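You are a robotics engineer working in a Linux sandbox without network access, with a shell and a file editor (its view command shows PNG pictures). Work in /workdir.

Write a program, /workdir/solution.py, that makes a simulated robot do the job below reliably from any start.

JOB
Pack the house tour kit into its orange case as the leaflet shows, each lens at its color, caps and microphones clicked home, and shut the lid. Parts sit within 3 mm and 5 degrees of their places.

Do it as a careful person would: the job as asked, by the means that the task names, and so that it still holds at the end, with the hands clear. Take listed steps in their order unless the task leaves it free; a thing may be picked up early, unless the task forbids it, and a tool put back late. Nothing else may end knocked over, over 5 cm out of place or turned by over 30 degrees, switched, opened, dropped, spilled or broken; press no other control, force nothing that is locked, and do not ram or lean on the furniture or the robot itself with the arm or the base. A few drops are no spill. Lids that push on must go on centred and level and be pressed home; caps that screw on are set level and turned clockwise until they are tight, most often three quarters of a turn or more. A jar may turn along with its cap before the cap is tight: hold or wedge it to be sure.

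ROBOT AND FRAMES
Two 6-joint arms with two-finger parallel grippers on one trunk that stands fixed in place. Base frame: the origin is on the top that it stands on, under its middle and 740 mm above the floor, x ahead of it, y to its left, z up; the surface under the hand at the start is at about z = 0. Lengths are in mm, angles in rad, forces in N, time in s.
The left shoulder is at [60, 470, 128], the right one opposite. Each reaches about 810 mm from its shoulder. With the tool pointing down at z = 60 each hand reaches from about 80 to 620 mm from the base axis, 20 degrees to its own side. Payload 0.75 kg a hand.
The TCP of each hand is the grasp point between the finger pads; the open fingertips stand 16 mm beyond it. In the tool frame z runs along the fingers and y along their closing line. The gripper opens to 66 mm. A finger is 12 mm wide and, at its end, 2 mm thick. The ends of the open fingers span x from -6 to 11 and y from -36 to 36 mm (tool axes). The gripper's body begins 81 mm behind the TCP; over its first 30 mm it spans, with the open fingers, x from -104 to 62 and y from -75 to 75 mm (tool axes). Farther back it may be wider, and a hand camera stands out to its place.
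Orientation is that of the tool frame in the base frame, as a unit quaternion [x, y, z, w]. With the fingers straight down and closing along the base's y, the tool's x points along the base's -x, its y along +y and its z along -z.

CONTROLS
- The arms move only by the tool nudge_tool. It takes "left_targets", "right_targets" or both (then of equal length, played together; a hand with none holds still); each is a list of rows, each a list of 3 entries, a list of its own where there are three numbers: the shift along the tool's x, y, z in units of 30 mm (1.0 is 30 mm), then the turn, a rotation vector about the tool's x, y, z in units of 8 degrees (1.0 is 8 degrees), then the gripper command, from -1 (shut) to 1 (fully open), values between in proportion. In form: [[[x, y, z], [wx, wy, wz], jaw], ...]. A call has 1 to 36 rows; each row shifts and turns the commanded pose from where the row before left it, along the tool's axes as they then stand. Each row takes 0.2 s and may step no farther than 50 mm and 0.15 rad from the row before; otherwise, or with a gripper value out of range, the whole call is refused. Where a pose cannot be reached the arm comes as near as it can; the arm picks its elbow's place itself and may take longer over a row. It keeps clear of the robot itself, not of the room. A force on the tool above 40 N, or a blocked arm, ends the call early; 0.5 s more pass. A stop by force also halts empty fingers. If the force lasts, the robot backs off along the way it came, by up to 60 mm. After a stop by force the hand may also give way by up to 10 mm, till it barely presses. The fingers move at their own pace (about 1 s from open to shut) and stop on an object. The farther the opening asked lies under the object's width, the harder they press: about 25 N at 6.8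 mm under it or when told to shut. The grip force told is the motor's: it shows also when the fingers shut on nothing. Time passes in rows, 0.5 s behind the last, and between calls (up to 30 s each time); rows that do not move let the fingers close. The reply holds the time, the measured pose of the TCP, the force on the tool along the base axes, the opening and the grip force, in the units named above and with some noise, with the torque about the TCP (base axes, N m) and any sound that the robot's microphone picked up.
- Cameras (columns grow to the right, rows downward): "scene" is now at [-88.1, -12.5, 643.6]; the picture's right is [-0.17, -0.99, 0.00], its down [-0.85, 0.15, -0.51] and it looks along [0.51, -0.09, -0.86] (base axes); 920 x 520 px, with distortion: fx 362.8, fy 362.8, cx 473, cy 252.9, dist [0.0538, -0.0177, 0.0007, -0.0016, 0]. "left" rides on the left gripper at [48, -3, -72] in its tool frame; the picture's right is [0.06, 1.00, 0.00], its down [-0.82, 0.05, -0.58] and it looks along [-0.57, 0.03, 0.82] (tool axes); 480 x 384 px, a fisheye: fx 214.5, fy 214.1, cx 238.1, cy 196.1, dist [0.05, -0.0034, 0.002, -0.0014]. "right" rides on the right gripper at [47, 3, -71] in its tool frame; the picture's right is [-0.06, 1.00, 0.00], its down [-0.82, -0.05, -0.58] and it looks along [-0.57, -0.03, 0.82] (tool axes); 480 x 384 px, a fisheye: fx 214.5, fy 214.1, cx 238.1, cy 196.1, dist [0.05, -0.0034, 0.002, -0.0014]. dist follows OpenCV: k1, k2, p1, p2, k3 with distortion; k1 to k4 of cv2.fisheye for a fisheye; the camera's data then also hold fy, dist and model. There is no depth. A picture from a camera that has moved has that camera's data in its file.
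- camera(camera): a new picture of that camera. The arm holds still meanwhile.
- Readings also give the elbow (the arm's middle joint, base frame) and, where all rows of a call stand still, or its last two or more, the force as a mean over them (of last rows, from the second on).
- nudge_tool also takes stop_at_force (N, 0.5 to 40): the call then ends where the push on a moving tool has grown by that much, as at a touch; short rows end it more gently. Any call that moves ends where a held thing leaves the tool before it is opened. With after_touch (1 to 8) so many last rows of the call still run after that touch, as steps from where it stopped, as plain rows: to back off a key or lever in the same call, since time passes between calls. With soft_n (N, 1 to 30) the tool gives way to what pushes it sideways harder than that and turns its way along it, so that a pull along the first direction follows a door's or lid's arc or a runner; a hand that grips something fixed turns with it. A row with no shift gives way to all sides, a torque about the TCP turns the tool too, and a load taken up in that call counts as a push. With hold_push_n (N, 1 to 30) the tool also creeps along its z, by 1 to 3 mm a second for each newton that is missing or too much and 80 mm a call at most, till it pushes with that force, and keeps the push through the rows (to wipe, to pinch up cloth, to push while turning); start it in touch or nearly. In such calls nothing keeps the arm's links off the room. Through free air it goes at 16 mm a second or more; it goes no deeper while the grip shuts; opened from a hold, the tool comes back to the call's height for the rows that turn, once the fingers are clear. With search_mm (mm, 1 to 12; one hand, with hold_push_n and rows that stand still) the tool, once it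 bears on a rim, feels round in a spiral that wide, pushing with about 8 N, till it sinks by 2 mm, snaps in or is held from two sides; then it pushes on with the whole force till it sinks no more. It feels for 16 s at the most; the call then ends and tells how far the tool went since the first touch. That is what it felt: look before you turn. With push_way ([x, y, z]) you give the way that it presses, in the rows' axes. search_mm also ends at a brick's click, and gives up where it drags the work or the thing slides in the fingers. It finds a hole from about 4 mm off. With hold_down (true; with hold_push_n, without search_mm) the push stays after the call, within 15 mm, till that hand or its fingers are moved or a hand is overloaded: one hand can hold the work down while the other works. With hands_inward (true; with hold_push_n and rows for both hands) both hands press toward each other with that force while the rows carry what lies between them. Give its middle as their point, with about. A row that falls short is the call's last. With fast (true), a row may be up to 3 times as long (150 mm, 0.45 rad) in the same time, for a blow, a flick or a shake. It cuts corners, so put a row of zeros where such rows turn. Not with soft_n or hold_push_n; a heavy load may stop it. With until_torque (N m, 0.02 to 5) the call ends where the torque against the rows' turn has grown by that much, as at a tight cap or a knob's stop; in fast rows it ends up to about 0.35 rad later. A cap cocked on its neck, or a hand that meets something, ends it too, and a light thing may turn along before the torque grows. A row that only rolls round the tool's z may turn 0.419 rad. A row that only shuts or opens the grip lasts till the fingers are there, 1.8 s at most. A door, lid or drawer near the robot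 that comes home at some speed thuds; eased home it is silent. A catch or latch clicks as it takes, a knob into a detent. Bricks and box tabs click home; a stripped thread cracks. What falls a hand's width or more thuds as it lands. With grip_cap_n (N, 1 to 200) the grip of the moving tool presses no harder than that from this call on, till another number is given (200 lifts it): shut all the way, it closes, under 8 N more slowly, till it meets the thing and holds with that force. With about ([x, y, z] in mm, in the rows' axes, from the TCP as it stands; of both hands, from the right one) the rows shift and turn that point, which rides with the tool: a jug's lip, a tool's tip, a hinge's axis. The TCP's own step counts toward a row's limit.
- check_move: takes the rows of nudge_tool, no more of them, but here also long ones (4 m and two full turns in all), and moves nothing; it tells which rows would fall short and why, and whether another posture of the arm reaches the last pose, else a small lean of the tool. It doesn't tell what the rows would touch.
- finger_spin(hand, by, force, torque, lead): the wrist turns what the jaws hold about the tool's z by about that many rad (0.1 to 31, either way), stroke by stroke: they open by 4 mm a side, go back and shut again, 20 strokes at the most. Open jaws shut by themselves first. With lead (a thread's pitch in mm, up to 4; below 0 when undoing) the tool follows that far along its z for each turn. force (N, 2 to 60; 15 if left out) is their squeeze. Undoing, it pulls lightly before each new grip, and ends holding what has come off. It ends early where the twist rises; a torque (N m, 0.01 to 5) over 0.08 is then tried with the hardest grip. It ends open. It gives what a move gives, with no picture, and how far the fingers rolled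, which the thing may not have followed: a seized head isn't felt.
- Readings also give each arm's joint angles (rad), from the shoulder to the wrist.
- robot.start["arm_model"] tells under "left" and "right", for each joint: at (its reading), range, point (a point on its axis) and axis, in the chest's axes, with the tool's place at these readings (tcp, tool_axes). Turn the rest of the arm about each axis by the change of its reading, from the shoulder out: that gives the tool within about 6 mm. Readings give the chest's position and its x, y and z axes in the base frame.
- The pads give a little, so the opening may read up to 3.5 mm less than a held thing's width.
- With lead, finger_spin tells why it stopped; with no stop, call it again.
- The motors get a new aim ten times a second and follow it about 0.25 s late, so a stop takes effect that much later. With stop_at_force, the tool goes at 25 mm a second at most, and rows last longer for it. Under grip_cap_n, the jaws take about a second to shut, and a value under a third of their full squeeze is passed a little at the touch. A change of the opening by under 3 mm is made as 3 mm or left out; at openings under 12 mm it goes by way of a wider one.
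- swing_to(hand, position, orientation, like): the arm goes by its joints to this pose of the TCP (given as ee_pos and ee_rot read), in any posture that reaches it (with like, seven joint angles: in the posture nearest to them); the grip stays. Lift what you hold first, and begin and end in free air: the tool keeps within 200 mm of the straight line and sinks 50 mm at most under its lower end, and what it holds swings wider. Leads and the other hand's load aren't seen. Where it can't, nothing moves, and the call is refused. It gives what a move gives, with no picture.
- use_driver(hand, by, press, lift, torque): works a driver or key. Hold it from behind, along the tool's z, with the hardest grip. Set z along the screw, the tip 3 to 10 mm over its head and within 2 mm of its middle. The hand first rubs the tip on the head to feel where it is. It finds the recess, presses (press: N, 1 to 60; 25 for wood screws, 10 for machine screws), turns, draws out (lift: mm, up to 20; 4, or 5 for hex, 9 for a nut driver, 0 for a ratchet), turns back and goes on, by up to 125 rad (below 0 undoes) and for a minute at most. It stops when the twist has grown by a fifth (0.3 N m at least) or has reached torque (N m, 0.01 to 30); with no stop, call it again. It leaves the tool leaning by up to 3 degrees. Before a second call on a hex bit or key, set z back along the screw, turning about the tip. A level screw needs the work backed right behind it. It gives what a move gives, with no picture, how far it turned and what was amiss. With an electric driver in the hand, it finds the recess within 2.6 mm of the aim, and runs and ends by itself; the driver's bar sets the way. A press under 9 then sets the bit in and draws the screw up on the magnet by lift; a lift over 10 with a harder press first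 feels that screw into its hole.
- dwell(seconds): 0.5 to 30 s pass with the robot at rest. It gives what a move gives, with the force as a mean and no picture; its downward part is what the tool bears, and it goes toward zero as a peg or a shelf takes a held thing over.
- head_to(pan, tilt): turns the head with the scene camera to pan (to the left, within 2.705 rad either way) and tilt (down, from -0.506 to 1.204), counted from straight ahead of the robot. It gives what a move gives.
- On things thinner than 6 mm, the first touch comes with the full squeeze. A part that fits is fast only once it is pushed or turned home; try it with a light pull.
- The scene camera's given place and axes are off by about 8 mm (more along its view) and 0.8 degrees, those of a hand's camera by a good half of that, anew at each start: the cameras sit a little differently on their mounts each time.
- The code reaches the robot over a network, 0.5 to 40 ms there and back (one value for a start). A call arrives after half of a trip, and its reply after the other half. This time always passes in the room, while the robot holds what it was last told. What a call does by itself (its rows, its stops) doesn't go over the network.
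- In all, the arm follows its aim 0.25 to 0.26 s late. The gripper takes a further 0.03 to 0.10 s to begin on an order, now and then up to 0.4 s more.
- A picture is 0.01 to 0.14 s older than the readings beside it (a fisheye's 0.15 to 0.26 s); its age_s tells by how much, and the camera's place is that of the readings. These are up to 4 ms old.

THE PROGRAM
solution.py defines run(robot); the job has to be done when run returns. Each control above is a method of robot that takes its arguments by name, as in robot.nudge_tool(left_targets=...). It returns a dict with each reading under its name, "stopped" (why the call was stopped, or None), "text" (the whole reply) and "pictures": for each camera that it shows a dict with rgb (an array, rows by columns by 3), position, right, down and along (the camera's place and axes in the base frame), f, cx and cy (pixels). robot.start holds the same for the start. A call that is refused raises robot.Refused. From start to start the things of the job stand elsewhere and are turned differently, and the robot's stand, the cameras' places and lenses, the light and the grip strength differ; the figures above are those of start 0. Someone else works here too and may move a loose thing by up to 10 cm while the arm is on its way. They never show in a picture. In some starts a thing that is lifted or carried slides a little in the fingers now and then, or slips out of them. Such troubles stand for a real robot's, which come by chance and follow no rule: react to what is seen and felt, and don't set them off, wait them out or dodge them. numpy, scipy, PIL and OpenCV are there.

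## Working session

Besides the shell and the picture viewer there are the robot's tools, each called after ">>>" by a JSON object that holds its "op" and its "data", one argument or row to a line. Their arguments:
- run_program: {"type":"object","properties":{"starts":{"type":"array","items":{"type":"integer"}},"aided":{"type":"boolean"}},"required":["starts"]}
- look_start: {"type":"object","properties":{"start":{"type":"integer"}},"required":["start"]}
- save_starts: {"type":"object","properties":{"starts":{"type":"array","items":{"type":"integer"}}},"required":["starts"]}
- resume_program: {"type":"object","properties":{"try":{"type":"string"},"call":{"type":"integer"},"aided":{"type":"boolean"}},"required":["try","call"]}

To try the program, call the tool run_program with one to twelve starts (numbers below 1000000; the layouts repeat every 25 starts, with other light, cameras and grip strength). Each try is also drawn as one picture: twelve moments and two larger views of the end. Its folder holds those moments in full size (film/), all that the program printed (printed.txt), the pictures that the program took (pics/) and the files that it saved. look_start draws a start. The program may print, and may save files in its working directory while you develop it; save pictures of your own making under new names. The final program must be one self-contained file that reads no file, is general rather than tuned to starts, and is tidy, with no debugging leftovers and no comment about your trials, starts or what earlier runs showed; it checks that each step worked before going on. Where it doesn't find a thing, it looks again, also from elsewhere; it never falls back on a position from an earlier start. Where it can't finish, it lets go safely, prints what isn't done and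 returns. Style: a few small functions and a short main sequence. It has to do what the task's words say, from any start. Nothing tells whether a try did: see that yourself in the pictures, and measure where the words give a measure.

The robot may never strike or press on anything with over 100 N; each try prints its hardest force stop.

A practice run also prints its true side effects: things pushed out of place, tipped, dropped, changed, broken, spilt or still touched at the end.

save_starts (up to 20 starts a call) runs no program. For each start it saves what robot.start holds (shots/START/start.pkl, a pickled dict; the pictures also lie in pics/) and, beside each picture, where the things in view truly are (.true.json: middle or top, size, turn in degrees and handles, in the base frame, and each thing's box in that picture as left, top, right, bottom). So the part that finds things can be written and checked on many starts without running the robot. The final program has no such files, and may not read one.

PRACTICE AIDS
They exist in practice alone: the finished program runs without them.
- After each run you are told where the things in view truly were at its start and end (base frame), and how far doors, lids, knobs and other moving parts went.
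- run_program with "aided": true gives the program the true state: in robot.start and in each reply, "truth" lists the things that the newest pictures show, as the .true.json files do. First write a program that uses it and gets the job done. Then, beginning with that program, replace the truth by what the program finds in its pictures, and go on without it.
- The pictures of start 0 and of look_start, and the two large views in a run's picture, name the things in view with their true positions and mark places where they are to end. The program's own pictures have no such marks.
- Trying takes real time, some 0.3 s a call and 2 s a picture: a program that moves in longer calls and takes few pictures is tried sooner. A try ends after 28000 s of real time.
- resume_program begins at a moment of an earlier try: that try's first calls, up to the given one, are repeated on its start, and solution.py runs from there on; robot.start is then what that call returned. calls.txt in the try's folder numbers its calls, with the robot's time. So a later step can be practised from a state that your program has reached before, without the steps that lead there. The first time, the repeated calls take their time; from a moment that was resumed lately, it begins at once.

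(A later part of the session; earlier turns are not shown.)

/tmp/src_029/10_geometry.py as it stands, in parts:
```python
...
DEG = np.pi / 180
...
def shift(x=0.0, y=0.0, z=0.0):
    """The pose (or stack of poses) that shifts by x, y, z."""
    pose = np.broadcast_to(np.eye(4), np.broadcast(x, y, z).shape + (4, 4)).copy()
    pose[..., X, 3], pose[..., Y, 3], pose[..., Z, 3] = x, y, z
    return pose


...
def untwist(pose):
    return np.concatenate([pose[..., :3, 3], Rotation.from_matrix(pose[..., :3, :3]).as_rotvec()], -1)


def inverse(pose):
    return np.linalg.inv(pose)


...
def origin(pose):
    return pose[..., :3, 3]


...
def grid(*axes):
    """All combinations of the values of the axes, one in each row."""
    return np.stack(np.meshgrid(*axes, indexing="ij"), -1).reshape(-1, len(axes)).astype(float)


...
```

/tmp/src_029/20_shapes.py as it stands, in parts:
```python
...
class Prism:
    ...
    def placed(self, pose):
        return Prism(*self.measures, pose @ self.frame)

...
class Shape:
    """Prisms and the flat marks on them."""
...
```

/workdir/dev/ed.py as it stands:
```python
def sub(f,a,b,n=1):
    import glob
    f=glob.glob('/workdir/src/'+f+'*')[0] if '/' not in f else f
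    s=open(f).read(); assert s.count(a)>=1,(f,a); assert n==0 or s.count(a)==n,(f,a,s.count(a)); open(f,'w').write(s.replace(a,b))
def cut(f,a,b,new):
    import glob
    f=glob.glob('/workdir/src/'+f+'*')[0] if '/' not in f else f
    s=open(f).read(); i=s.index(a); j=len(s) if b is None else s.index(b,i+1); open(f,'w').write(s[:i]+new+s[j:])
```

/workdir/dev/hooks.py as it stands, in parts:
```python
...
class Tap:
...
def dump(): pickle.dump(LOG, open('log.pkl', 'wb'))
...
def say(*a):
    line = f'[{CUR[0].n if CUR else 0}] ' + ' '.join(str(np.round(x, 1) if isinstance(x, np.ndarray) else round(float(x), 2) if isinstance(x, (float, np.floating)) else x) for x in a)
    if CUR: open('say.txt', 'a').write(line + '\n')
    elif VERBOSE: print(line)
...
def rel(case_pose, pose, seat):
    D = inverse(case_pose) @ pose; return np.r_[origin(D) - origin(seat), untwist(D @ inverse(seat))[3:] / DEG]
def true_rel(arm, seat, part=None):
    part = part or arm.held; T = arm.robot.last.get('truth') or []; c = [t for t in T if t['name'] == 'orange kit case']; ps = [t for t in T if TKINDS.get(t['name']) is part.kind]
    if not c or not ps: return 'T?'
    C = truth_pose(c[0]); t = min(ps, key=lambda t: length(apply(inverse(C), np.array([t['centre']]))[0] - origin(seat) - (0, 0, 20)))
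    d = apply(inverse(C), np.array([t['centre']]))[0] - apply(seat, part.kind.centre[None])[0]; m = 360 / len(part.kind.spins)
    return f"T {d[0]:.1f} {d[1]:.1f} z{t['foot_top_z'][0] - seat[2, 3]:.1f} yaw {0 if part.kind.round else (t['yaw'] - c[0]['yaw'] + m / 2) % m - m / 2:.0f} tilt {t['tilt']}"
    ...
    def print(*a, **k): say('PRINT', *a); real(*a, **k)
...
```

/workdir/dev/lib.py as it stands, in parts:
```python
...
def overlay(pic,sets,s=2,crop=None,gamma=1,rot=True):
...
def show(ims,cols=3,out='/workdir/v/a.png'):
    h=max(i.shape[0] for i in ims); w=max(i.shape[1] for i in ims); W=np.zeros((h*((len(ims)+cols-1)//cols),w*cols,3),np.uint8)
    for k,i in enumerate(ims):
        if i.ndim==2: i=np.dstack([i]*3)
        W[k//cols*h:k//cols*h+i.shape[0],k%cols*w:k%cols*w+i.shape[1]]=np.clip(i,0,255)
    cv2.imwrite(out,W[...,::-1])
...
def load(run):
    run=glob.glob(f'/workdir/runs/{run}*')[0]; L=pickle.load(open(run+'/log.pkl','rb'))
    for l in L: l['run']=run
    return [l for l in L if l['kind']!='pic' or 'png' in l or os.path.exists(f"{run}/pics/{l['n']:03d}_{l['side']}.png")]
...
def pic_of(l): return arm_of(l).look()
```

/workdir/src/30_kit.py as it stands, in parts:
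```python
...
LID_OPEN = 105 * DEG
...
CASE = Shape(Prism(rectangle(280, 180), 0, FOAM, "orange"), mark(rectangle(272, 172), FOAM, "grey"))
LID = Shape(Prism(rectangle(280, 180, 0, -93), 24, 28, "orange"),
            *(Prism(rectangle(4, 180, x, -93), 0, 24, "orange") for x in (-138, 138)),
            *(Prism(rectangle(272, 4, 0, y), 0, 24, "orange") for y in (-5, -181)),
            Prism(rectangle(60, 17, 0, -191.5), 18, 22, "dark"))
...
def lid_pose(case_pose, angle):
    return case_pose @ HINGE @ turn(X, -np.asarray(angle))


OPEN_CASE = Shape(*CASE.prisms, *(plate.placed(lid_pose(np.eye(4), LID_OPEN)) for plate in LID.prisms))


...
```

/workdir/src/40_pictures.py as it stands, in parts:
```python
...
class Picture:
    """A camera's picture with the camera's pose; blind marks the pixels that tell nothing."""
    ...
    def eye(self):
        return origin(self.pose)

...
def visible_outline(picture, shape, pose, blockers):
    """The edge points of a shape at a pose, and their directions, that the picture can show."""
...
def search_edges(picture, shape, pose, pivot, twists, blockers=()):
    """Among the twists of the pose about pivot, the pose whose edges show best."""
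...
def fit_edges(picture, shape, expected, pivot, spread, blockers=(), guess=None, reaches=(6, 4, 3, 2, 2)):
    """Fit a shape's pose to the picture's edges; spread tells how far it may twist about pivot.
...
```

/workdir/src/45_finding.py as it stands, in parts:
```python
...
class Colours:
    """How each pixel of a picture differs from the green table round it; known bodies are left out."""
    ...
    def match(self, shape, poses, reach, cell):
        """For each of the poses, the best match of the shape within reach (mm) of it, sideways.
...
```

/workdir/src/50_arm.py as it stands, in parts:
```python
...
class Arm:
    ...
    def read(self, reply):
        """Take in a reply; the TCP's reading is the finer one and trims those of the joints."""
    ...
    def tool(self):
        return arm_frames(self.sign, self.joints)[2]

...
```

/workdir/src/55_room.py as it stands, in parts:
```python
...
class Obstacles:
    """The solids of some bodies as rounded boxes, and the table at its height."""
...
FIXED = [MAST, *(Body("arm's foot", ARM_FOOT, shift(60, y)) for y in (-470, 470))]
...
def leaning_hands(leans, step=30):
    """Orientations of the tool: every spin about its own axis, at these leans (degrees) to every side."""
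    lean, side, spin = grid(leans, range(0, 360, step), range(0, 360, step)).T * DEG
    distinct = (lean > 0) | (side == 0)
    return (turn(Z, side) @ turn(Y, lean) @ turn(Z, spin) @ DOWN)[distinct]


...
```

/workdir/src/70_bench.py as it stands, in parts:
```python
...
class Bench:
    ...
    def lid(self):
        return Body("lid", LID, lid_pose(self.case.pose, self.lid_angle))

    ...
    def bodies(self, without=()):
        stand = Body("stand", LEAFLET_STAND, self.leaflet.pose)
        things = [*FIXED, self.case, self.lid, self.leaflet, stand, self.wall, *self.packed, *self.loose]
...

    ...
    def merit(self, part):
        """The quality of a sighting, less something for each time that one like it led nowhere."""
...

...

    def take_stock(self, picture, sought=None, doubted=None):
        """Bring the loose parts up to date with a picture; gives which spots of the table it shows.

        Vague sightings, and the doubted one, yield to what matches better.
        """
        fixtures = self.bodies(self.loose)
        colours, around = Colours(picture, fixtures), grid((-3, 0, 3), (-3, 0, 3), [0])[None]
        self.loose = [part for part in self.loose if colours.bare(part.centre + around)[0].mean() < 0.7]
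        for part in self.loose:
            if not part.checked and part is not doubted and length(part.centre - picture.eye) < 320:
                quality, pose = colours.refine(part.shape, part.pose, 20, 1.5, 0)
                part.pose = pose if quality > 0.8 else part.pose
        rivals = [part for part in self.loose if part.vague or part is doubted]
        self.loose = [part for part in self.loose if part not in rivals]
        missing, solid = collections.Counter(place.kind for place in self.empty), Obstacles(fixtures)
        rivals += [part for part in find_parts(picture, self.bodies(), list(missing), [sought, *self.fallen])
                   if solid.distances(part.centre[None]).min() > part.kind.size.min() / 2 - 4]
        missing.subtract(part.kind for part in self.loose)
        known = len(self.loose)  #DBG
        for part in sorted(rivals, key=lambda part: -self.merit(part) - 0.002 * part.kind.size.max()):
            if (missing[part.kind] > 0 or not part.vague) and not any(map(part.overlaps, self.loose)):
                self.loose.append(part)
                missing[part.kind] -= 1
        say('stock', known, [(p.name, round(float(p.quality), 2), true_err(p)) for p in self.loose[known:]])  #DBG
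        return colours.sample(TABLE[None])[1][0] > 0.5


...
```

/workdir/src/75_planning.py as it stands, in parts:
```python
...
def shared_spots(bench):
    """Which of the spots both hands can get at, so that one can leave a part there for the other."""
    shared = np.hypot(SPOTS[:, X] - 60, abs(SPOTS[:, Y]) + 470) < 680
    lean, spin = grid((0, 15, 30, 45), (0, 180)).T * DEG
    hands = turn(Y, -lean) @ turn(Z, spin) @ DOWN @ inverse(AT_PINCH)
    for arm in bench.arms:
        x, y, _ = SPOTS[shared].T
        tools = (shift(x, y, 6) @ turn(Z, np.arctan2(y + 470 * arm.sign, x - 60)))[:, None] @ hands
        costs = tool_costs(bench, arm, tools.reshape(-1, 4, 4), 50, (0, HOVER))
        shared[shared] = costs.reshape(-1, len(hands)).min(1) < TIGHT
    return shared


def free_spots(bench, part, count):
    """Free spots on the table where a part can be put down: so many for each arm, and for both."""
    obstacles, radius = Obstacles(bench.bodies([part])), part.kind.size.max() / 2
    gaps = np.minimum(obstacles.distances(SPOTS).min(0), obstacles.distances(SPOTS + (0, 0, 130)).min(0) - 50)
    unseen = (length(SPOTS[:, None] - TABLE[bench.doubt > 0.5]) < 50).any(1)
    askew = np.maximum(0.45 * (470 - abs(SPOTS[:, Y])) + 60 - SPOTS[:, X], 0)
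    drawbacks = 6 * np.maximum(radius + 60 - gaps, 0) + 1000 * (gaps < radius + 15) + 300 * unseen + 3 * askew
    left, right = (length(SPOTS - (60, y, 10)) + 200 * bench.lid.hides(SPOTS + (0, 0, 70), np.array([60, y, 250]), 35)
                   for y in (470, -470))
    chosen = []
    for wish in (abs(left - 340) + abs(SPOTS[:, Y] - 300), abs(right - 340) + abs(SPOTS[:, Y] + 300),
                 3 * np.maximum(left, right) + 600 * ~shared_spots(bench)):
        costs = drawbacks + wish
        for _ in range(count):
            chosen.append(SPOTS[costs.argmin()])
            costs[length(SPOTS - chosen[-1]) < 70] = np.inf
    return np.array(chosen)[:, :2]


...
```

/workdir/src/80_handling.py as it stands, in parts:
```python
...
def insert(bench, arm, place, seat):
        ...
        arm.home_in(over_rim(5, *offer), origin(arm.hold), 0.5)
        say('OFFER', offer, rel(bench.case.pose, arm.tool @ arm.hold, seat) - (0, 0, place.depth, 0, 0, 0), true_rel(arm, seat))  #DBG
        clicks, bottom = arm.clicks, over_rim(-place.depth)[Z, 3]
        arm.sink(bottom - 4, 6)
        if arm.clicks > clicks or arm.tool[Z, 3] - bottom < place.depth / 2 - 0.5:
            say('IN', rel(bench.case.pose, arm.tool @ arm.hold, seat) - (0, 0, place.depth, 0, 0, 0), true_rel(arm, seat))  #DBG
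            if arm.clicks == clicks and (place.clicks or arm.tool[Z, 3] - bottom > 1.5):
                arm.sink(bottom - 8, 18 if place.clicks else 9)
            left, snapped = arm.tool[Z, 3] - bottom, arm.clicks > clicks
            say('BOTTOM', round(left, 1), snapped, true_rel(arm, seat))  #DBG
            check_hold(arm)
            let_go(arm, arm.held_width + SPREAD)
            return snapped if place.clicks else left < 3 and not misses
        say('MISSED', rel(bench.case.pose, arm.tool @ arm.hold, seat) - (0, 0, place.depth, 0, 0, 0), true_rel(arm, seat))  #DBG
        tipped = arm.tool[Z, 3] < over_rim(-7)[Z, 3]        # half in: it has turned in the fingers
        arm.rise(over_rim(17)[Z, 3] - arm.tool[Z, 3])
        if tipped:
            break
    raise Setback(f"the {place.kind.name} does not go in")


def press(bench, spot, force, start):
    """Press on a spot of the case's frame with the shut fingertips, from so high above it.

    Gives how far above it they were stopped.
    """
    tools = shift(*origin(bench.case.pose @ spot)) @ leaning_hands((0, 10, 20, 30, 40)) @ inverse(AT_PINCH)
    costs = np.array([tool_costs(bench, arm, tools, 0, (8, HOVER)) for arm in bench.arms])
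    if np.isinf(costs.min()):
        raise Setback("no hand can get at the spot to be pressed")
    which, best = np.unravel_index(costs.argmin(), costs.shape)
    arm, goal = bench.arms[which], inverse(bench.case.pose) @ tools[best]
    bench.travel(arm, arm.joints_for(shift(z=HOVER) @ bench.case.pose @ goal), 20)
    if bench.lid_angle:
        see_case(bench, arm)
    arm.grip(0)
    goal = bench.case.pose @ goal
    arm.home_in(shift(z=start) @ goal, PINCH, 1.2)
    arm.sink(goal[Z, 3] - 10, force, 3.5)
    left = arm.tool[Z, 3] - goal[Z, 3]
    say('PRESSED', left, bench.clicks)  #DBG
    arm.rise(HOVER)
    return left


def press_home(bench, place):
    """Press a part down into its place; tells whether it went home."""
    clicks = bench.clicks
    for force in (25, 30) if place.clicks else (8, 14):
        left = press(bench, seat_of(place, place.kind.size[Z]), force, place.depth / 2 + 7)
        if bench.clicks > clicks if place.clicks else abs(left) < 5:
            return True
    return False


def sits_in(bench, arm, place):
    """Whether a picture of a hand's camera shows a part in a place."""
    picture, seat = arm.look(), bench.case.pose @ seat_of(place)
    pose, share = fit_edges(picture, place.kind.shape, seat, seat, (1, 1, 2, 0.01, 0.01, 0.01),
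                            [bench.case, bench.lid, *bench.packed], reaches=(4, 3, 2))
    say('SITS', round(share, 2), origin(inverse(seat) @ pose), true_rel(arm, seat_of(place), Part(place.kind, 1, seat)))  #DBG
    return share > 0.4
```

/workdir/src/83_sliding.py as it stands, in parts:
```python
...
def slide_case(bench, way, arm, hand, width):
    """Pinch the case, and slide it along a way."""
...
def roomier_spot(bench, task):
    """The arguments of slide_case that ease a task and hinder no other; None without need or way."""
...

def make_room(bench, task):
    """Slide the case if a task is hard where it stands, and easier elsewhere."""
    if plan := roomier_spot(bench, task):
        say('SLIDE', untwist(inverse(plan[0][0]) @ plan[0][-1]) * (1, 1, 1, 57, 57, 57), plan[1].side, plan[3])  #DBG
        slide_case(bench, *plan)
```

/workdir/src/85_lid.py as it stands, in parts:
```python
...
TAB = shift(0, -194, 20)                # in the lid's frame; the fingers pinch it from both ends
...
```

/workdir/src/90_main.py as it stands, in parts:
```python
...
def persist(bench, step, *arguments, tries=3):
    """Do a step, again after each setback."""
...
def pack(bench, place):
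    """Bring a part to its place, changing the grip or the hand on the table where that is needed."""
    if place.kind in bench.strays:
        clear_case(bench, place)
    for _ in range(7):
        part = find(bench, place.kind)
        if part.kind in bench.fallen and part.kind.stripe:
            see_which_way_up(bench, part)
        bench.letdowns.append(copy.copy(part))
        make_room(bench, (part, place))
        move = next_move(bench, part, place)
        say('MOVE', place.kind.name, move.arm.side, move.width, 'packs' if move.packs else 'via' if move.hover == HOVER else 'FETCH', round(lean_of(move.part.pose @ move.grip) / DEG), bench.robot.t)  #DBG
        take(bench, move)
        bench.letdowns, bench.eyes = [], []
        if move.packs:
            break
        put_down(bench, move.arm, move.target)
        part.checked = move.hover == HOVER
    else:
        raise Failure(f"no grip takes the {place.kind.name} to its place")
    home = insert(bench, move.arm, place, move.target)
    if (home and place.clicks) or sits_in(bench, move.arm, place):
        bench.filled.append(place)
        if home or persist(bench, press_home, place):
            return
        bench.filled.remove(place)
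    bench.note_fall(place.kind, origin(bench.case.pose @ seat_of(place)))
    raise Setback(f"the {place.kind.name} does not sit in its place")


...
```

```bash
cd /workdir; cat dev/ed.py; cat dev/all.py; cat dev/hooks.py | head -70
```

```text
def sub(f,a,b,n=1):
    import glob
    f=glob.glob('/workdir/src/'+f+'*')[0] if '/' not in f else f
    s=open(f).read(); assert s.count(a)>=1,(f,a); assert n==0 or s.count(a)==n,(f,a,s.count(a)); open(f,'w').write(s.replace(a,b))
def cut(f,a,b,new):
    import glob
    f=glob.glob('/workdir/src/'+f+'*')[0] if '/' not in f else f
    s=open(f).read(); i=s.index(a); j=len(s) if b is None else s.index(b,i+1); open(f,'w').write(s[:i]+new+s[j:])
exec(open('/workdir/dev/lib.py').read()); exec(open('/workdir/dev/hooks.py').read())
LAY=pickle.load(open('/workdir/dev/layouts.pkl','rb'))
LF=pickle.load(open('/workdir/dev/leaflets.pkl','rb')) if os.path.exists('/workdir/dev/leaflets.pkl') else {}
class R: pass
def bench_of(n):
    r=R(); r.start=pickle.load(open(f'/workdir/shots/{n}/start.pkl','rb')); b=Bench(r); from_truth(b,list(LAY[n%25].values()))
    if n%25 in LF: b.wall.pose=shift(12)@LF[n%25][1]
    if n%25 in LF and not any(t['name']=='leaflet' for t in LAY[n%25].values()): b.leaflet.pose=LF[n%25][0]
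    return b
COL=dict(table=(0,90,0),dark=(110,110,110),white=(255,255,255),yellow=(255,255,0),teal=(0,180,180),blue=(50,80,255),green=(80,255,80),red=(255,0,0),cyan=(255,0,255),orange=(255,128,0))
def cmap(c): 
    L=np.array([c.like[k] for k in COL]); return np.array(list(COL.values()))[L.argmax(0)]*L.max(0)[...,None]*(.4+.6*c.open[...,None])
def start_picture(n):
    b=bench_of(n); p=Picture(b.robot.start['pictures']['scene'])
    for a in b.arms:
        u,f,t=arm_frames(a.sign,a.joints)
        for T,B in ((u,np.vstack([UPPER_ARM,[(0,0,60,50),(0,0,120,50),(60,0,300,55)]])),(f,FOREARM),(t,HAND),(t@shift(y=33),FINGER),(t@shift(y=-33),FINGER*(1,-1,1,1))):
            for c,r in zip(apply(T,B[:,:3]),B[:,3]):
                if dot(c-p.eye,p.pose[:3,2])>60: cv2.circle(p.blind,tuple(p.project(c).astype(int).tolist()),int((r+10)*p.focus[0]/dot(c-p.eye,p.pose[:3,2])*1.15),1,-1)
    return b,p
yaw=lambda T:np.arctan2(T[1,0],T[0,0])/DEG
wrap=lambda a,m=360:(a+m/2)%m-m/2
Arm.look=_look; Arm.send=_send

# ---------------------------------------------------------------- dev hooks
import pickle, time, traceback, sys
np.set_printoptions(precision=2, suppress=True, linewidth=200)
LOG = []
class Tap:
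    def __init__(s, robot):
        s.r = robot; s.start = robot.start; s.Refused = robot.Refused; s.n = 0; s.truth = robot.start.get('truth'); s.t = 0; s.last = None
    def __getattr__(s, name):
        f = getattr(s.r, name)
        def call(**k):
            t0 = time.time(); d = f(**k); s.n += 1; s.last = d
            if d.get('truth'): s.truth = d['truth']
            if name == 'camera' and k['camera'] == 'scene':
                shot = d['pictures']['scene']; LOG.append(dict(kind='scene', n=s.n, png=cv2.imencode('.png', np.asarray(shot['rgb']))[1], shot={k: v for k, v in shot.items() if k != 'rgb'}, truth=d.get('truth')))
            if s.n % 100 == 0: dump()
            if s.n > 1150: raise RuntimeError('too many calls')
            s.t = d.get('t', s.t)
            LOG.append(dict(kind='call', n=s.n, name=name, real=time.time() - t0, args={a: (len(b) if 'targets' in a else b) for a, b in k.items()}, reply={a: b for a, b in d.items() if a != 'pictures'}))
            return d
        return call
_look = Arm.look
def look(arm):
    p = _look(arm); shot = arm.robot.last['pictures'][arm.side]; p.n = arm.robot.n
    LOG.append(dict(kind='pic', n=p.n, png=cv2.imencode('.png', np.asarray(shot['rgb']))[1], side=arm.side, shot={k: v for k, v in shot.items() if k != 'rgb'}, pose=p.pose, tool=arm.tool, readings=arm.readings, offsets=arm.offsets, mount=arm.mount, opening=arm.opening, tag=sys._getframe(1).f_code.co_name, held=arm.held and arm.held.name, hold=arm.hold, grasp=arm.hold, state=state(), truth=arm.robot.last.get('truth')))
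    return p
Arm.look = look
BENCH = []
_init = Bench.__init__
def _binit(b, robot): _init(b, robot); BENCH[:] = [b]
Bench.__init__ = _binit
def state():
    b = BENCH[0]; return dict(case=b.case.pose, leaflet=b.leaflet.pose, wall=b.wall.pose, lid=b.lid_angle, loose=[(p.name, p.quality, p.pose, p.checked) for p in b.loose], filled=[PLACES.index(p) for p in b.filled], scene=b.scene_camera)
def dump(): pickle.dump(LOG, open('log.pkl', 'wb'))
def truth_pose(t):
    return shift(*t['centre'][:2]) @ turn(Z, t['yaw'] * DEG)
TKINDS = {'blue lens': BLUE_LENS, 'green lens': GREEN_LENS, 'red lens': RED_LENS, 'microphone charger': CHARGER, 'camera battery': BATTERY, 'video light': LIGHT, 'tour camera': CAMERA, 'folded tripod': TRIPOD, 'lens cap': CAP, 'clip microphone': MIC}
def part_pose(t):
    T = truth_pose(t); k = TKINDS[t['name']]; c = {'folded tripod': (14.5, 0, 0), 'tour camera': (0, -4.5, 0)}.get(t['name'], (0, 0, 0))
    if t['tilt'] > 45: return T @ turn(Z, 180 * DEG) @ k.rests[1]
    return T @ shift(-c[0], -c[1], t['foot_top_z'][0])
def from_truth(bench, things):
    bench.leaflet.pose = shift(400, 330) @ turn(Z, -90 * DEG); bench.doubt[:] = 0
    for i, t in enumerate(things):
        if t['name'] == 'orange kit case': bench.case.pose = truth_pose(t)
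        elif t['name'] == 'leaflet': bench.leaflet.pose = truth_pose(t) @ shift(0, -96)
        elif t['name'] in TKINDS: bench.loose.append(Part(TKINDS[t['name']], 1, part_pose(t)))
def say(*a):
    line = f'[{CUR[0].n if CUR else 0}] ' + ' '.join(str(np.round(x, 1) if isinstance(x, np.ndarray) else round(float(x), 2) if isinstance(x, (float, np.floating)) else x) for x in a)
    if CUR: open('say.txt', 'a').write(line + '\n')
    elif VERBOSE: print(line)
def true_err(part):
    T = [t for t in (CUR[0].truth if CUR and CUR[0].truth else []) if t['name'] in TKINDS]
    if not T: return ''
    t = min(T, key=lambda t: length(np.array(t['centre']) - part.centre)); d = part.centre - t['centre']; m = 360 / len(part.kind.spins); D = part.pose @ inverse(part_pose(t))
    return f"E{'' if TKINDS[t['name']] is part.kind else '!' + t['name']} {d[0]:.0f} {d[1]:.0f} {d[2]:.0f} y{0 if part.kind.round else (np.arctan2(D[1, 0], D[0, 0]) / DEG + m / 2) % m - m / 2:.0f}" + (' TILT' if D[2, 2] < .9 else '')
CUR = []; VERBOSE = 0
def rel(case_pose, pose, seat):
    D = inverse(case_pose) @ pose; return np.r_[origin(D) - origin(seat), untwist(D @ inverse(seat))[3:] / DEG]
def true_rel(arm, seat, part=None):
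    part = part or arm.held; T = arm.robot.last.get('truth') or []; c = [t for t in T if t['name'] == 'orange kit case']; ps = [t for t in T if TKINDS.get(t['name']) is part.kind]
    if not c or not ps: return 'T?'
    C = truth_pose(c[0]); t = min(ps, key=lambda t: length(apply(inverse(C), np.array([t['centre']]))[0] - origin(seat) - (0, 0, 20)))
    d = apply(inverse(C), np.array([t['centre']]))[0] - apply(seat, part.kind.centre[None])[0]; m = 360 / len(part.kind.spins)
    return f"T {d[0]:.1f} {d[1]:.1f} z{t['foot_top_z'][0] - seat[2, 3]:.1f} yaw {0 if part.kind.round else (t['yaw'] - c[0]['yaw'] + m / 2) % m - m / 2:.0f} tilt {t['tilt']}"
def extra(text): return ' | '.join(l for l in text.split('\n') if not l.startswith(('t:', 'left_', 'right_', 'chest', 'head', 'left joints', 'right joints')))
_send = Arm.send
def send(arm, rows, **o):
    aim = arm.aim.copy(); r = _send(arm, rows, **o); LOG.append(dict(kind='aim', n=arm.robot.n, side=arm.side, aim=aim, q=arm.readings.copy(), off=arm.offsets)); return r
Arm.send = send
```

```bash
cd /workdir; cp -r src /tmp/src_031; cat > /tmp/e1.py <<'E'
exec(open('/workdir/dev/ed.py').read())
# clicks that come while the fingers open
sub('80','''            left, snapped = arm.tool[Z, 3] - bottom, arm.clicks > clicks
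            say('BOTTOM', round(left, 1), snapped, true_rel(arm, seat))  #DBG
''','''            left = arm.tool[Z, 3] - bottom
            say('BOTTOM', round(left, 1), arm.clicks > clicks, true_rel(arm, seat))  #DBG
''')
sub('80','return snapped if place.clicks else left < 3 and not misses','return arm.clicks > clicks if place.clicks else left < 3 and not misses')
sub('80','''    """Press a part down into its place; tells whether it went home."""''','''    """Press a part down into its place; tells whether it is home. One that clicks may have done so before."""''')
sub('80','''            return True
    return False
''','''            return True
    return abs(left) < 3.5
''')
sub('80','leaning_hands((0, 10, 20, 30, 40))','leaning_hands((0, 10, 20, 30, 40, 50))')
sub('80','''    """Whether a picture of a hand's camera shows a part in a place."""''','''    """How well a picture of a hand's camera bears out a part in a place."""''')
sub('80','    return share > 0.4\n','    return share\n')
sub('90','''    if (home and place.clicks) or sits_in(bench, move.arm, place):
        bench.filled.append(place)
        if home or persist(bench, press_home, place):
''','''    share = 1.0 if home and place.clicks else sits_in(bench, move.arm, place)
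    if share > (0.3 if home else 0.4):
        bench.filled.append(place)
        if (home and share > 0.62) or persist(bench, press_home, place):
''')
sub('75','Obstacles(bench.bodies([part])), part.kind.size.max() / 2','Obstacles(bench.bodies([part])), abs(part.shape.corners - part.kind.middle).max()')
# surplus
sub('70','''        for part in sorted(rivals, key=lambda part: -self.merit(part) - 0.002 * part.kind.size.max()):
''','''        rivals.sort(key=lambda part: 0.1 * (missing[part.kind] <= 0) - self.merit(part) - 0.002 * part.kind.size.max())
        for part in rivals:
''')
sub('70','''    def take_stock(self''','''    def distrust_surplus(self):
        """Where more parts of a kind are known than are left to be packed, any of them may be something else."""
        known, wanted = (collections.Counter(each.kind for each in some) for some in (self.loose, self.empty))
        for part in self.loose:
            if known[part.kind] > wanted[part.kind]:
                part.checked, part.quality = False, min(part.quality, 0.7)

    def take_stock(self''')
cut('83','def make_room',None,'''def make_room(bench, task):
    """Slide the case if a task is hard where it stands, and easier elsewhere; it may lag behind the fingers."""
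    for _ in range(3):
        if not (plan := roomier_spot(bench, task)):
            break
        say('SLIDE', untwist(inverse(plan[0][0]) @ plan[0][-1]) * (1, 1, 1, 57, 57, 57), plan[1].side, plan[3])  #DBG
        slide_case(bench, *plan)
''')
sub('30','''OPEN_CASE = Shape(*CASE.prisms, *(plate.placed(lid_pose(np.eye(4), LID_OPEN)) for plate in LID.prisms))
''','''def case_with_lid(angle):
    return Shape(*CASE.prisms, *(plate.placed(lid_pose(np.eye(4), angle)) for plate in LID.prisms))


OPEN_CASE = case_with_lid(LID_OPEN)
''')
E
python3 /tmp/e1.py; cat > dev/lidang.py <<'E'
exec(open('/workdir/dev/all.py').read())
import gc
for run in sys.argv[1:]:
  A=load(run); S=[l for l in A if l['kind']=='scene']; P=[l for l in A if l['kind']=='pic']
  for s in S[1:][-3:]:
    st=[l for l in P if l['n']<s['n']][-1]['state']
    if st['scene'] is None: continue
    pic=Picture(dict(s['shot'],rgb=cv2.imdecode(s['png'],1)),st['scene']); c=Colours(pic,FIXED); angs=np.linspace(0,105,15); t0=time.time()
    q=np.array([c.match(case_with_lid(a*DEG),st['case'][None],8,4)[0].quality for a in angs]); q2=np.array([c.match(LID,lid_pose(st['case'],a*DEG)[None],4,4)[0].quality for a in angs])
    print(run,s['n'],angs[q.argmax()],(q*100).round().astype(int).tolist(),angs[q2.argmax()],(q2*100).round().astype(int).tolist(),round(time.time()-t0,1),flush=True)
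  del A,S,P; gc.collect()
E
OMP_NUM_THREADS=1 python3 dev/lidang.py 031_start283 031_start285 031_start279 029_start232 029_start243 031_start280 031_start272
```

```text
031_start283 684 105.0 [56, 57, 58, 60, 61, 61, 64, 68, 74, 77, 80, 83, 87, 89, 91] 105.0 [53, 51, 55, 55, 56, 56, 59, 64, 74, 79, 83, 86, 88, 92, 94] 0.3
031_start283 706 52.5 [49, 51, 53, 55, 58, 60, 68, 79, 77, 66, 59, 54, 51, 49, 47] 52.5 [44, 44, 45, 47, 47, 48, 56, 74, 72, 57, 47, 40, 37, 35, 33] 0.3
031_start283 707 52.5 [49, 51, 53, 55, 58, 60, 68, 79, 77, 66, 59, 54, 51, 49, 47] 52.5 [44, 44, 45, 47, 47, 48, 56, 74, 72, 57, 47, 40, 37, 35, 33] 0.3
031_start285 1081 97.5 [52, 53, 54, 56, 57, 59, 60, 63, 68, 73, 77, 82, 86, 89, 87] 97.5 [50, 48, 50, 51, 53, 54, 56, 62, 65, 75, 81, 85, 91, 94, 92] 0.3
031_start285 1107 97.5 [52, 53, 54, 56, 58, 59, 60, 63, 68, 73, 77, 82, 86, 89, 87] 97.5 [51, 49, 50, 51, 53, 54, 56, 62, 64, 75, 81, 85, 91, 94, 92] 0.3
031_start285 1151 97.5 [53, 53, 55, 56, 58, 60, 60, 63, 68, 73, 77, 81, 85, 88, 88] 105.0 [51, 47, 49, 51, 52, 53, 55, 61, 64, 74, 80, 84, 89, 93, 94] 0.3
031_start279 961 105.0 [53, 54, 56, 58, 60, 60, 62, 67, 72, 76, 80, 83, 88, 91, 92] 105.0 [51, 49, 52, 54, 54, 54, 55, 62, 69, 76, 82, 85, 88, 93, 95] 0.2
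031_start279 987 105.0 [53, 54, 56, 58, 59, 60, 61, 67, 72, 76, 80, 83, 88, 91, 92] 105.0 [51, 50, 53, 54, 55, 55, 56, 63, 69, 76, 82, 85, 88, 93, 95] 0.2
031_start279 1107 105.0 [53, 54, 56, 58, 60, 60, 62, 67, 72, 76, 80, 83, 88, 91, 92] 105.0 [51, 50, 53, 54, 55, 54, 56, 63, 69, 76, 82, 85, 88, 93, 95] 0.2
029_start232 1112 0.0 [95, 94, 89, 82, 74, 67, 61, 53, 52, 50, 48, 46, 46, 46, 46] 0.0 [91, 89, 86, 81, 76, 78, 71, 46, 43, 42, 38, 35, 36, 37, 38] 0.2
029_start232 1129 0.0 [95, 94, 89, 82, 74, 67, 61, 53, 52, 50, 48, 46, 46, 46, 46] 0.0 [91, 89, 86, 81, 76, 78, 71, 46, 43, 42, 38, 35, 36, 37, 38] 0.2
029_start232 1148 0.0 [95, 94, 89, 82, 74, 67, 61, 53, 52, 50, 48, 46, 46, 46, 46] 0.0 [91, 89, 86, 81, 76, 78, 71, 46, 43, 42, 38, 35, 36, 37, 38] 0.2
029_start243 1166 0.0 [95, 95, 89, 84, 74, 69, 63, 53, 50, 45, 42, 40, 41, 41, 43] 0.0 [90, 89, 87, 83, 76, 78, 74, 45, 37, 29, 24, 24, 25, 28, 30] 0.3
029_start243 1181 0.0 [95, 95, 89, 84, 74, 69, 63, 53, 50, 45, 42, 40, 41, 41, 43] 0.0 [90, 89, 87, 83, 76, 78, 75, 45, 37, 29, 24, 24, 25, 28, 30] 0.2
029_start243 1196 0.0 [95, 95, 89, 84, 74, 69, 63, 53, 50, 45, 42, 40, 41, 41, 43] 0.0 [90, 89, 87, 83, 76, 78, 75, 45, 37, 29, 24, 24, 25, 28, 30] 0.2
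031_start280 367 105.0 [50, 49, 50, 53, 55, 58, 59, 61, 64, 67, 71, 75, 81, 87, 91] 105.0 [47, 44, 44, 46, 50, 52, 55, 58, 63, 62, 72, 78, 83, 89, 94] 0.3
031_start280 776 105.0 [52, 51, 52, 54, 55, 58, 59, 61, 64, 66, 71, 75, 82, 88, 92] 105.0 [49, 46, 46, 48, 51, 52, 55, 58, 63, 61, 72, 78, 83, 90, 94] 0.3
031_start280 893 105.0 [52, 51, 52, 54, 55, 57, 59, 60, 64, 66, 71, 75, 81, 88, 92] 105.0 [49, 46, 46, 48, 51, 52, 54, 58, 63, 61, 71, 78, 83, 89, 94] 0.3
031_start272 257 105.0 [50, 50, 50, 50, 50, 50, 52, 54, 57, 59, 61, 64, 65, 80, 87] 105.0 [48, 47, 47, 47, 48, 48, 50, 52, 55, 57, 59, 64, 64, 76, 89] 0.3
031_start272 302 105.0 [50, 50, 50, 50, 50, 50, 51, 54, 57, 59, 61, 64, 65, 80, 87] 105.0 [48, 47, 47, 47, 48, 48, 50, 52, 55, 57, 59, 64, 64, 76, 89] 0.3
031_start272 303 105.0 [50, 50, 50, 50, 50, 50, 52, 54, 57, 59, 61, 64, 65, 80, 87] 105.0 [48, 47, 47, 47, 48, 48, 50, 52, 55, 57, 59, 64, 64, 76, 89] 0.3
```

```bash
cd /workdir; cat > dev/tabs0.py <<'E'
exec(open('/workdir/dev/all.py').read())
out=[]
for d in sorted(glob.glob('/workdir/runs/03[01]*')+glob.glob('/workdir/runs/028*')):
    if 'start272' in d and '030' in d: continue
    try: out+=[l for l in load(os.path.basename(d)) if l['kind']=='pic' and l['tag'] in('pinch_tab','lower_lid') and 'png' in l]
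    except Exception as e: print(d,e)
pickle.dump(out,open('/tmp/tabs.pkl','wb')); print(len(out))
E
OMP_NUM_THREADS=1 python3 dev/tabs0.py; cat > dev/tabs.py <<'E'
exec(open('/workdir/dev/all.py').read())
L=pickle.load(open('/tmp/tabs.pkl','rb')); ims=[]
TABS=Shape(LID.prisms[-1])
def see_tab(p,lid):
    steps=np.arange(-12,12.1,1)
    guess=search_edges(p,TABS,lid,lid@TAB,grid(steps,(-5,0,5),1.5*steps,[0],[0],[0]))
    return fit_edges(p,TABS,lid,lid@TAB,(10,4,15,0.005,0.005,0.02),(),guess,(4,3,2,2))
rng=np.random.default_rng(0)
for l in L:
    p=pic_of(l); lid=lid_pose(l['state']['case'],LID_OPEN)
    old,s0=fit_edges(p, LID, lid, lid @ TAB, (4, 4, 4, 0.01, 0.01, 0.01), reaches=(8, 6, 4, 3, 2))
    new,s1=see_tab(p,lid); rel=lambda T:origin(inverse(lid@TAB)@T@TAB).round(1)
    dev=[rel(see_tab(p,lid@shift(*rng.uniform(-1,1,3)*(8,2,10)))[0])-rel(new) for _ in range(4)]
    print(l['run'][-12:],l['n'],round(s0,2),rel(old),round(s1,2),rel(new),abs(np.array(dev)).max(0))
    ims.append(overlay(p,[visible_outline(p,TABS,new,[])[0],visible_outline(p,TABS,old,[])[0]],s=2,crop=(origin(lid@TAB),95),gamma=.7)[110:270])
show(ims,4)
E
OMP_NUM_THREADS=1 python3 dev/tabs.py
```

```text
33
028_start200 738 0.78 [ 0.5 -3.8 -0.8] 0.64 [ 0.4  3.8 -1.1] [13.4 24.1 20.1]
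028_start201 647 0.64 [-0.3  1.6  0.4] 0.71 [-0.5  0.8 -0.7] [0.1 0.1 0.1]
028_start203 744 0.65 [ 1.2  0.1 -0.7] 0.9 [-0.6  0.9  6.4] [7.3 0.6 8.4]
028_start204 863 0.81 [-0.3  1.4  1.3] 0.53 [ 0.3  3.4 -0.7] [0. 1. 0.]
028_start205 668 0.64 [-1.5  0.2 -0.6] 0.89 [-4.3  1.3  8.2] [5.1 3.5 8.4]
028_start208 847 0.72 [ 0.  -2.4  0.2] 0.81 [-4.3  4.7  5.5] [8.2 6.  0.5]
028_start209 963 0.78 [0.6 2.3 0.5] 0.71 [0.6 3.4 0.5] [0.  0.1 0.1]
028_start210 752 0.73 [-0.  -1.2 -1.2] 0.71 [0.8 0.8 1.9] [ 5.5  7.9 25. ]
028_start214 670 0.75 [-1.4  1.3  0.1] 0.79 [-0.6  0.1 -1. ] [0.8 2.  1. ]
028_start215 634 0.71 [ 0.4 -0.7 -0.3] 0.89 [3.5 2.2 7.9] [5.1 2.4 8. ]
028_start217 648 0.71 [ 0.6 -0.3 -0.3] 0.89 [3.5 2.5 8.4] [5.  2.2 7.8]
028_start219 764 0.79 [ 1.5 -2.4  1. ] 0.67 [ 0.9 -0.5 -1.3] [0. 0. 0.]
030_start256 670 0.74 [-1.5  3.7  1.5] 0.79 [-1.6  3.4  1.1] [0.5 1.4 0.7]
030_start257 734 0.73 [-1.5  4.5  2.8] 0.79 [-1.4  4.8  2.5] [0.  0.1 0. ]
030_start261 647 0.61 [-1.  -0.7 -2. ] 0.72 [1.8 3.3 8.6] [4.1 0.6 1.7]
030_start262 695 0.74 [ 0.5 -1.3  0.4] 0.8 [0.5 0.2 0.1] [1.6 5.8 1.6]
030_start263 631 0.72 [ 1.7 -2.8  1. ] 0.61 [1.1 1.5 1.5] [ 2.6 20.2 22.3]
030_start266 630 0.74 [-2.6 -2.2 -0.5] 0.66 [-2.  -0.7 -1.3] [0.1 0.6 0. ]
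030_start268 625 0.78 [ 1.6 -0.3  0.9] 0.89 [4.6 1.7 9.2] [4.6 0.  0.2]
030_start270 778 0.63 [ 2.3 -2.4  0.8] 0.84 [  3.8 -16.6  -0.7] [ 5.9 26.   6.3]
030_start271 648 0.8 [-0.2 -4.  -0.5] 0.77 [-0.3 -3.5 -0.5] [2.6 4.4 0.2]
030_start274 844 0.52 [-0.5 -0.   0.1] 0.62 [-2.3  5.7 12.5] [ 1.8  5.3 12.5]
031_start252 746 0.74 [1.1 0.9 2. ] 0.74 [1.2 1.5 2.1] [0.  0.1 0. ]
031_start271 614 0.75 [-0.7 -4.4 -0.8] 0.79 [-1.4 -4.7 -1.1] [1.9 5.6 0.3]
031_start272 844 0.73 [-1.2 -2.2 -0.2] 0.9 [-2.8 -2.4 -0.8] [ 2.8 16.3  6.9]
031_start275 618 0.82 [-1.  -0.2 -0. ] 0.59 [ 0.3 -1.6 -1. ] [ 4.8 16.1  2.5]
031_start278 720 0.69 [ 1.5 -0.3 -0.5] 0.89 [0.4 0.9 5.4] [4.  0.7 5.6]
031_start280 1006 0.83 [-2.1  0.2 -0. ] 0.9 [-5.2  0.6  8. ] [ 6.6  0.6 11.2]
031_start283 673 0.59 [ 0.8 -1.9 -0.7] 0.84 [-3.1  0.6  4.5] [0.1 0.2 0. ]
031_start283 687 0.24 [-1.2  1.2 -1. ] 0.84 [-2.7 -6.8 -8.8] [3.7 6.2 0.7]
031_start284 677 0.95 [-0.5  2.5 -0.3] 0.98 [-0.5  1.7 -0.7] [0.  0.1 0. ]
031_start289 635 0.77 [0.1 4.5 2.4] 0.89 [0.  2.9 1.3] [0.8 2.  1. ]
031_start290 641 0.77 [-0.4  3.1  1.1] 0.77 [-0.4  2.7  0.3] [0.1 0.  0.1]
```

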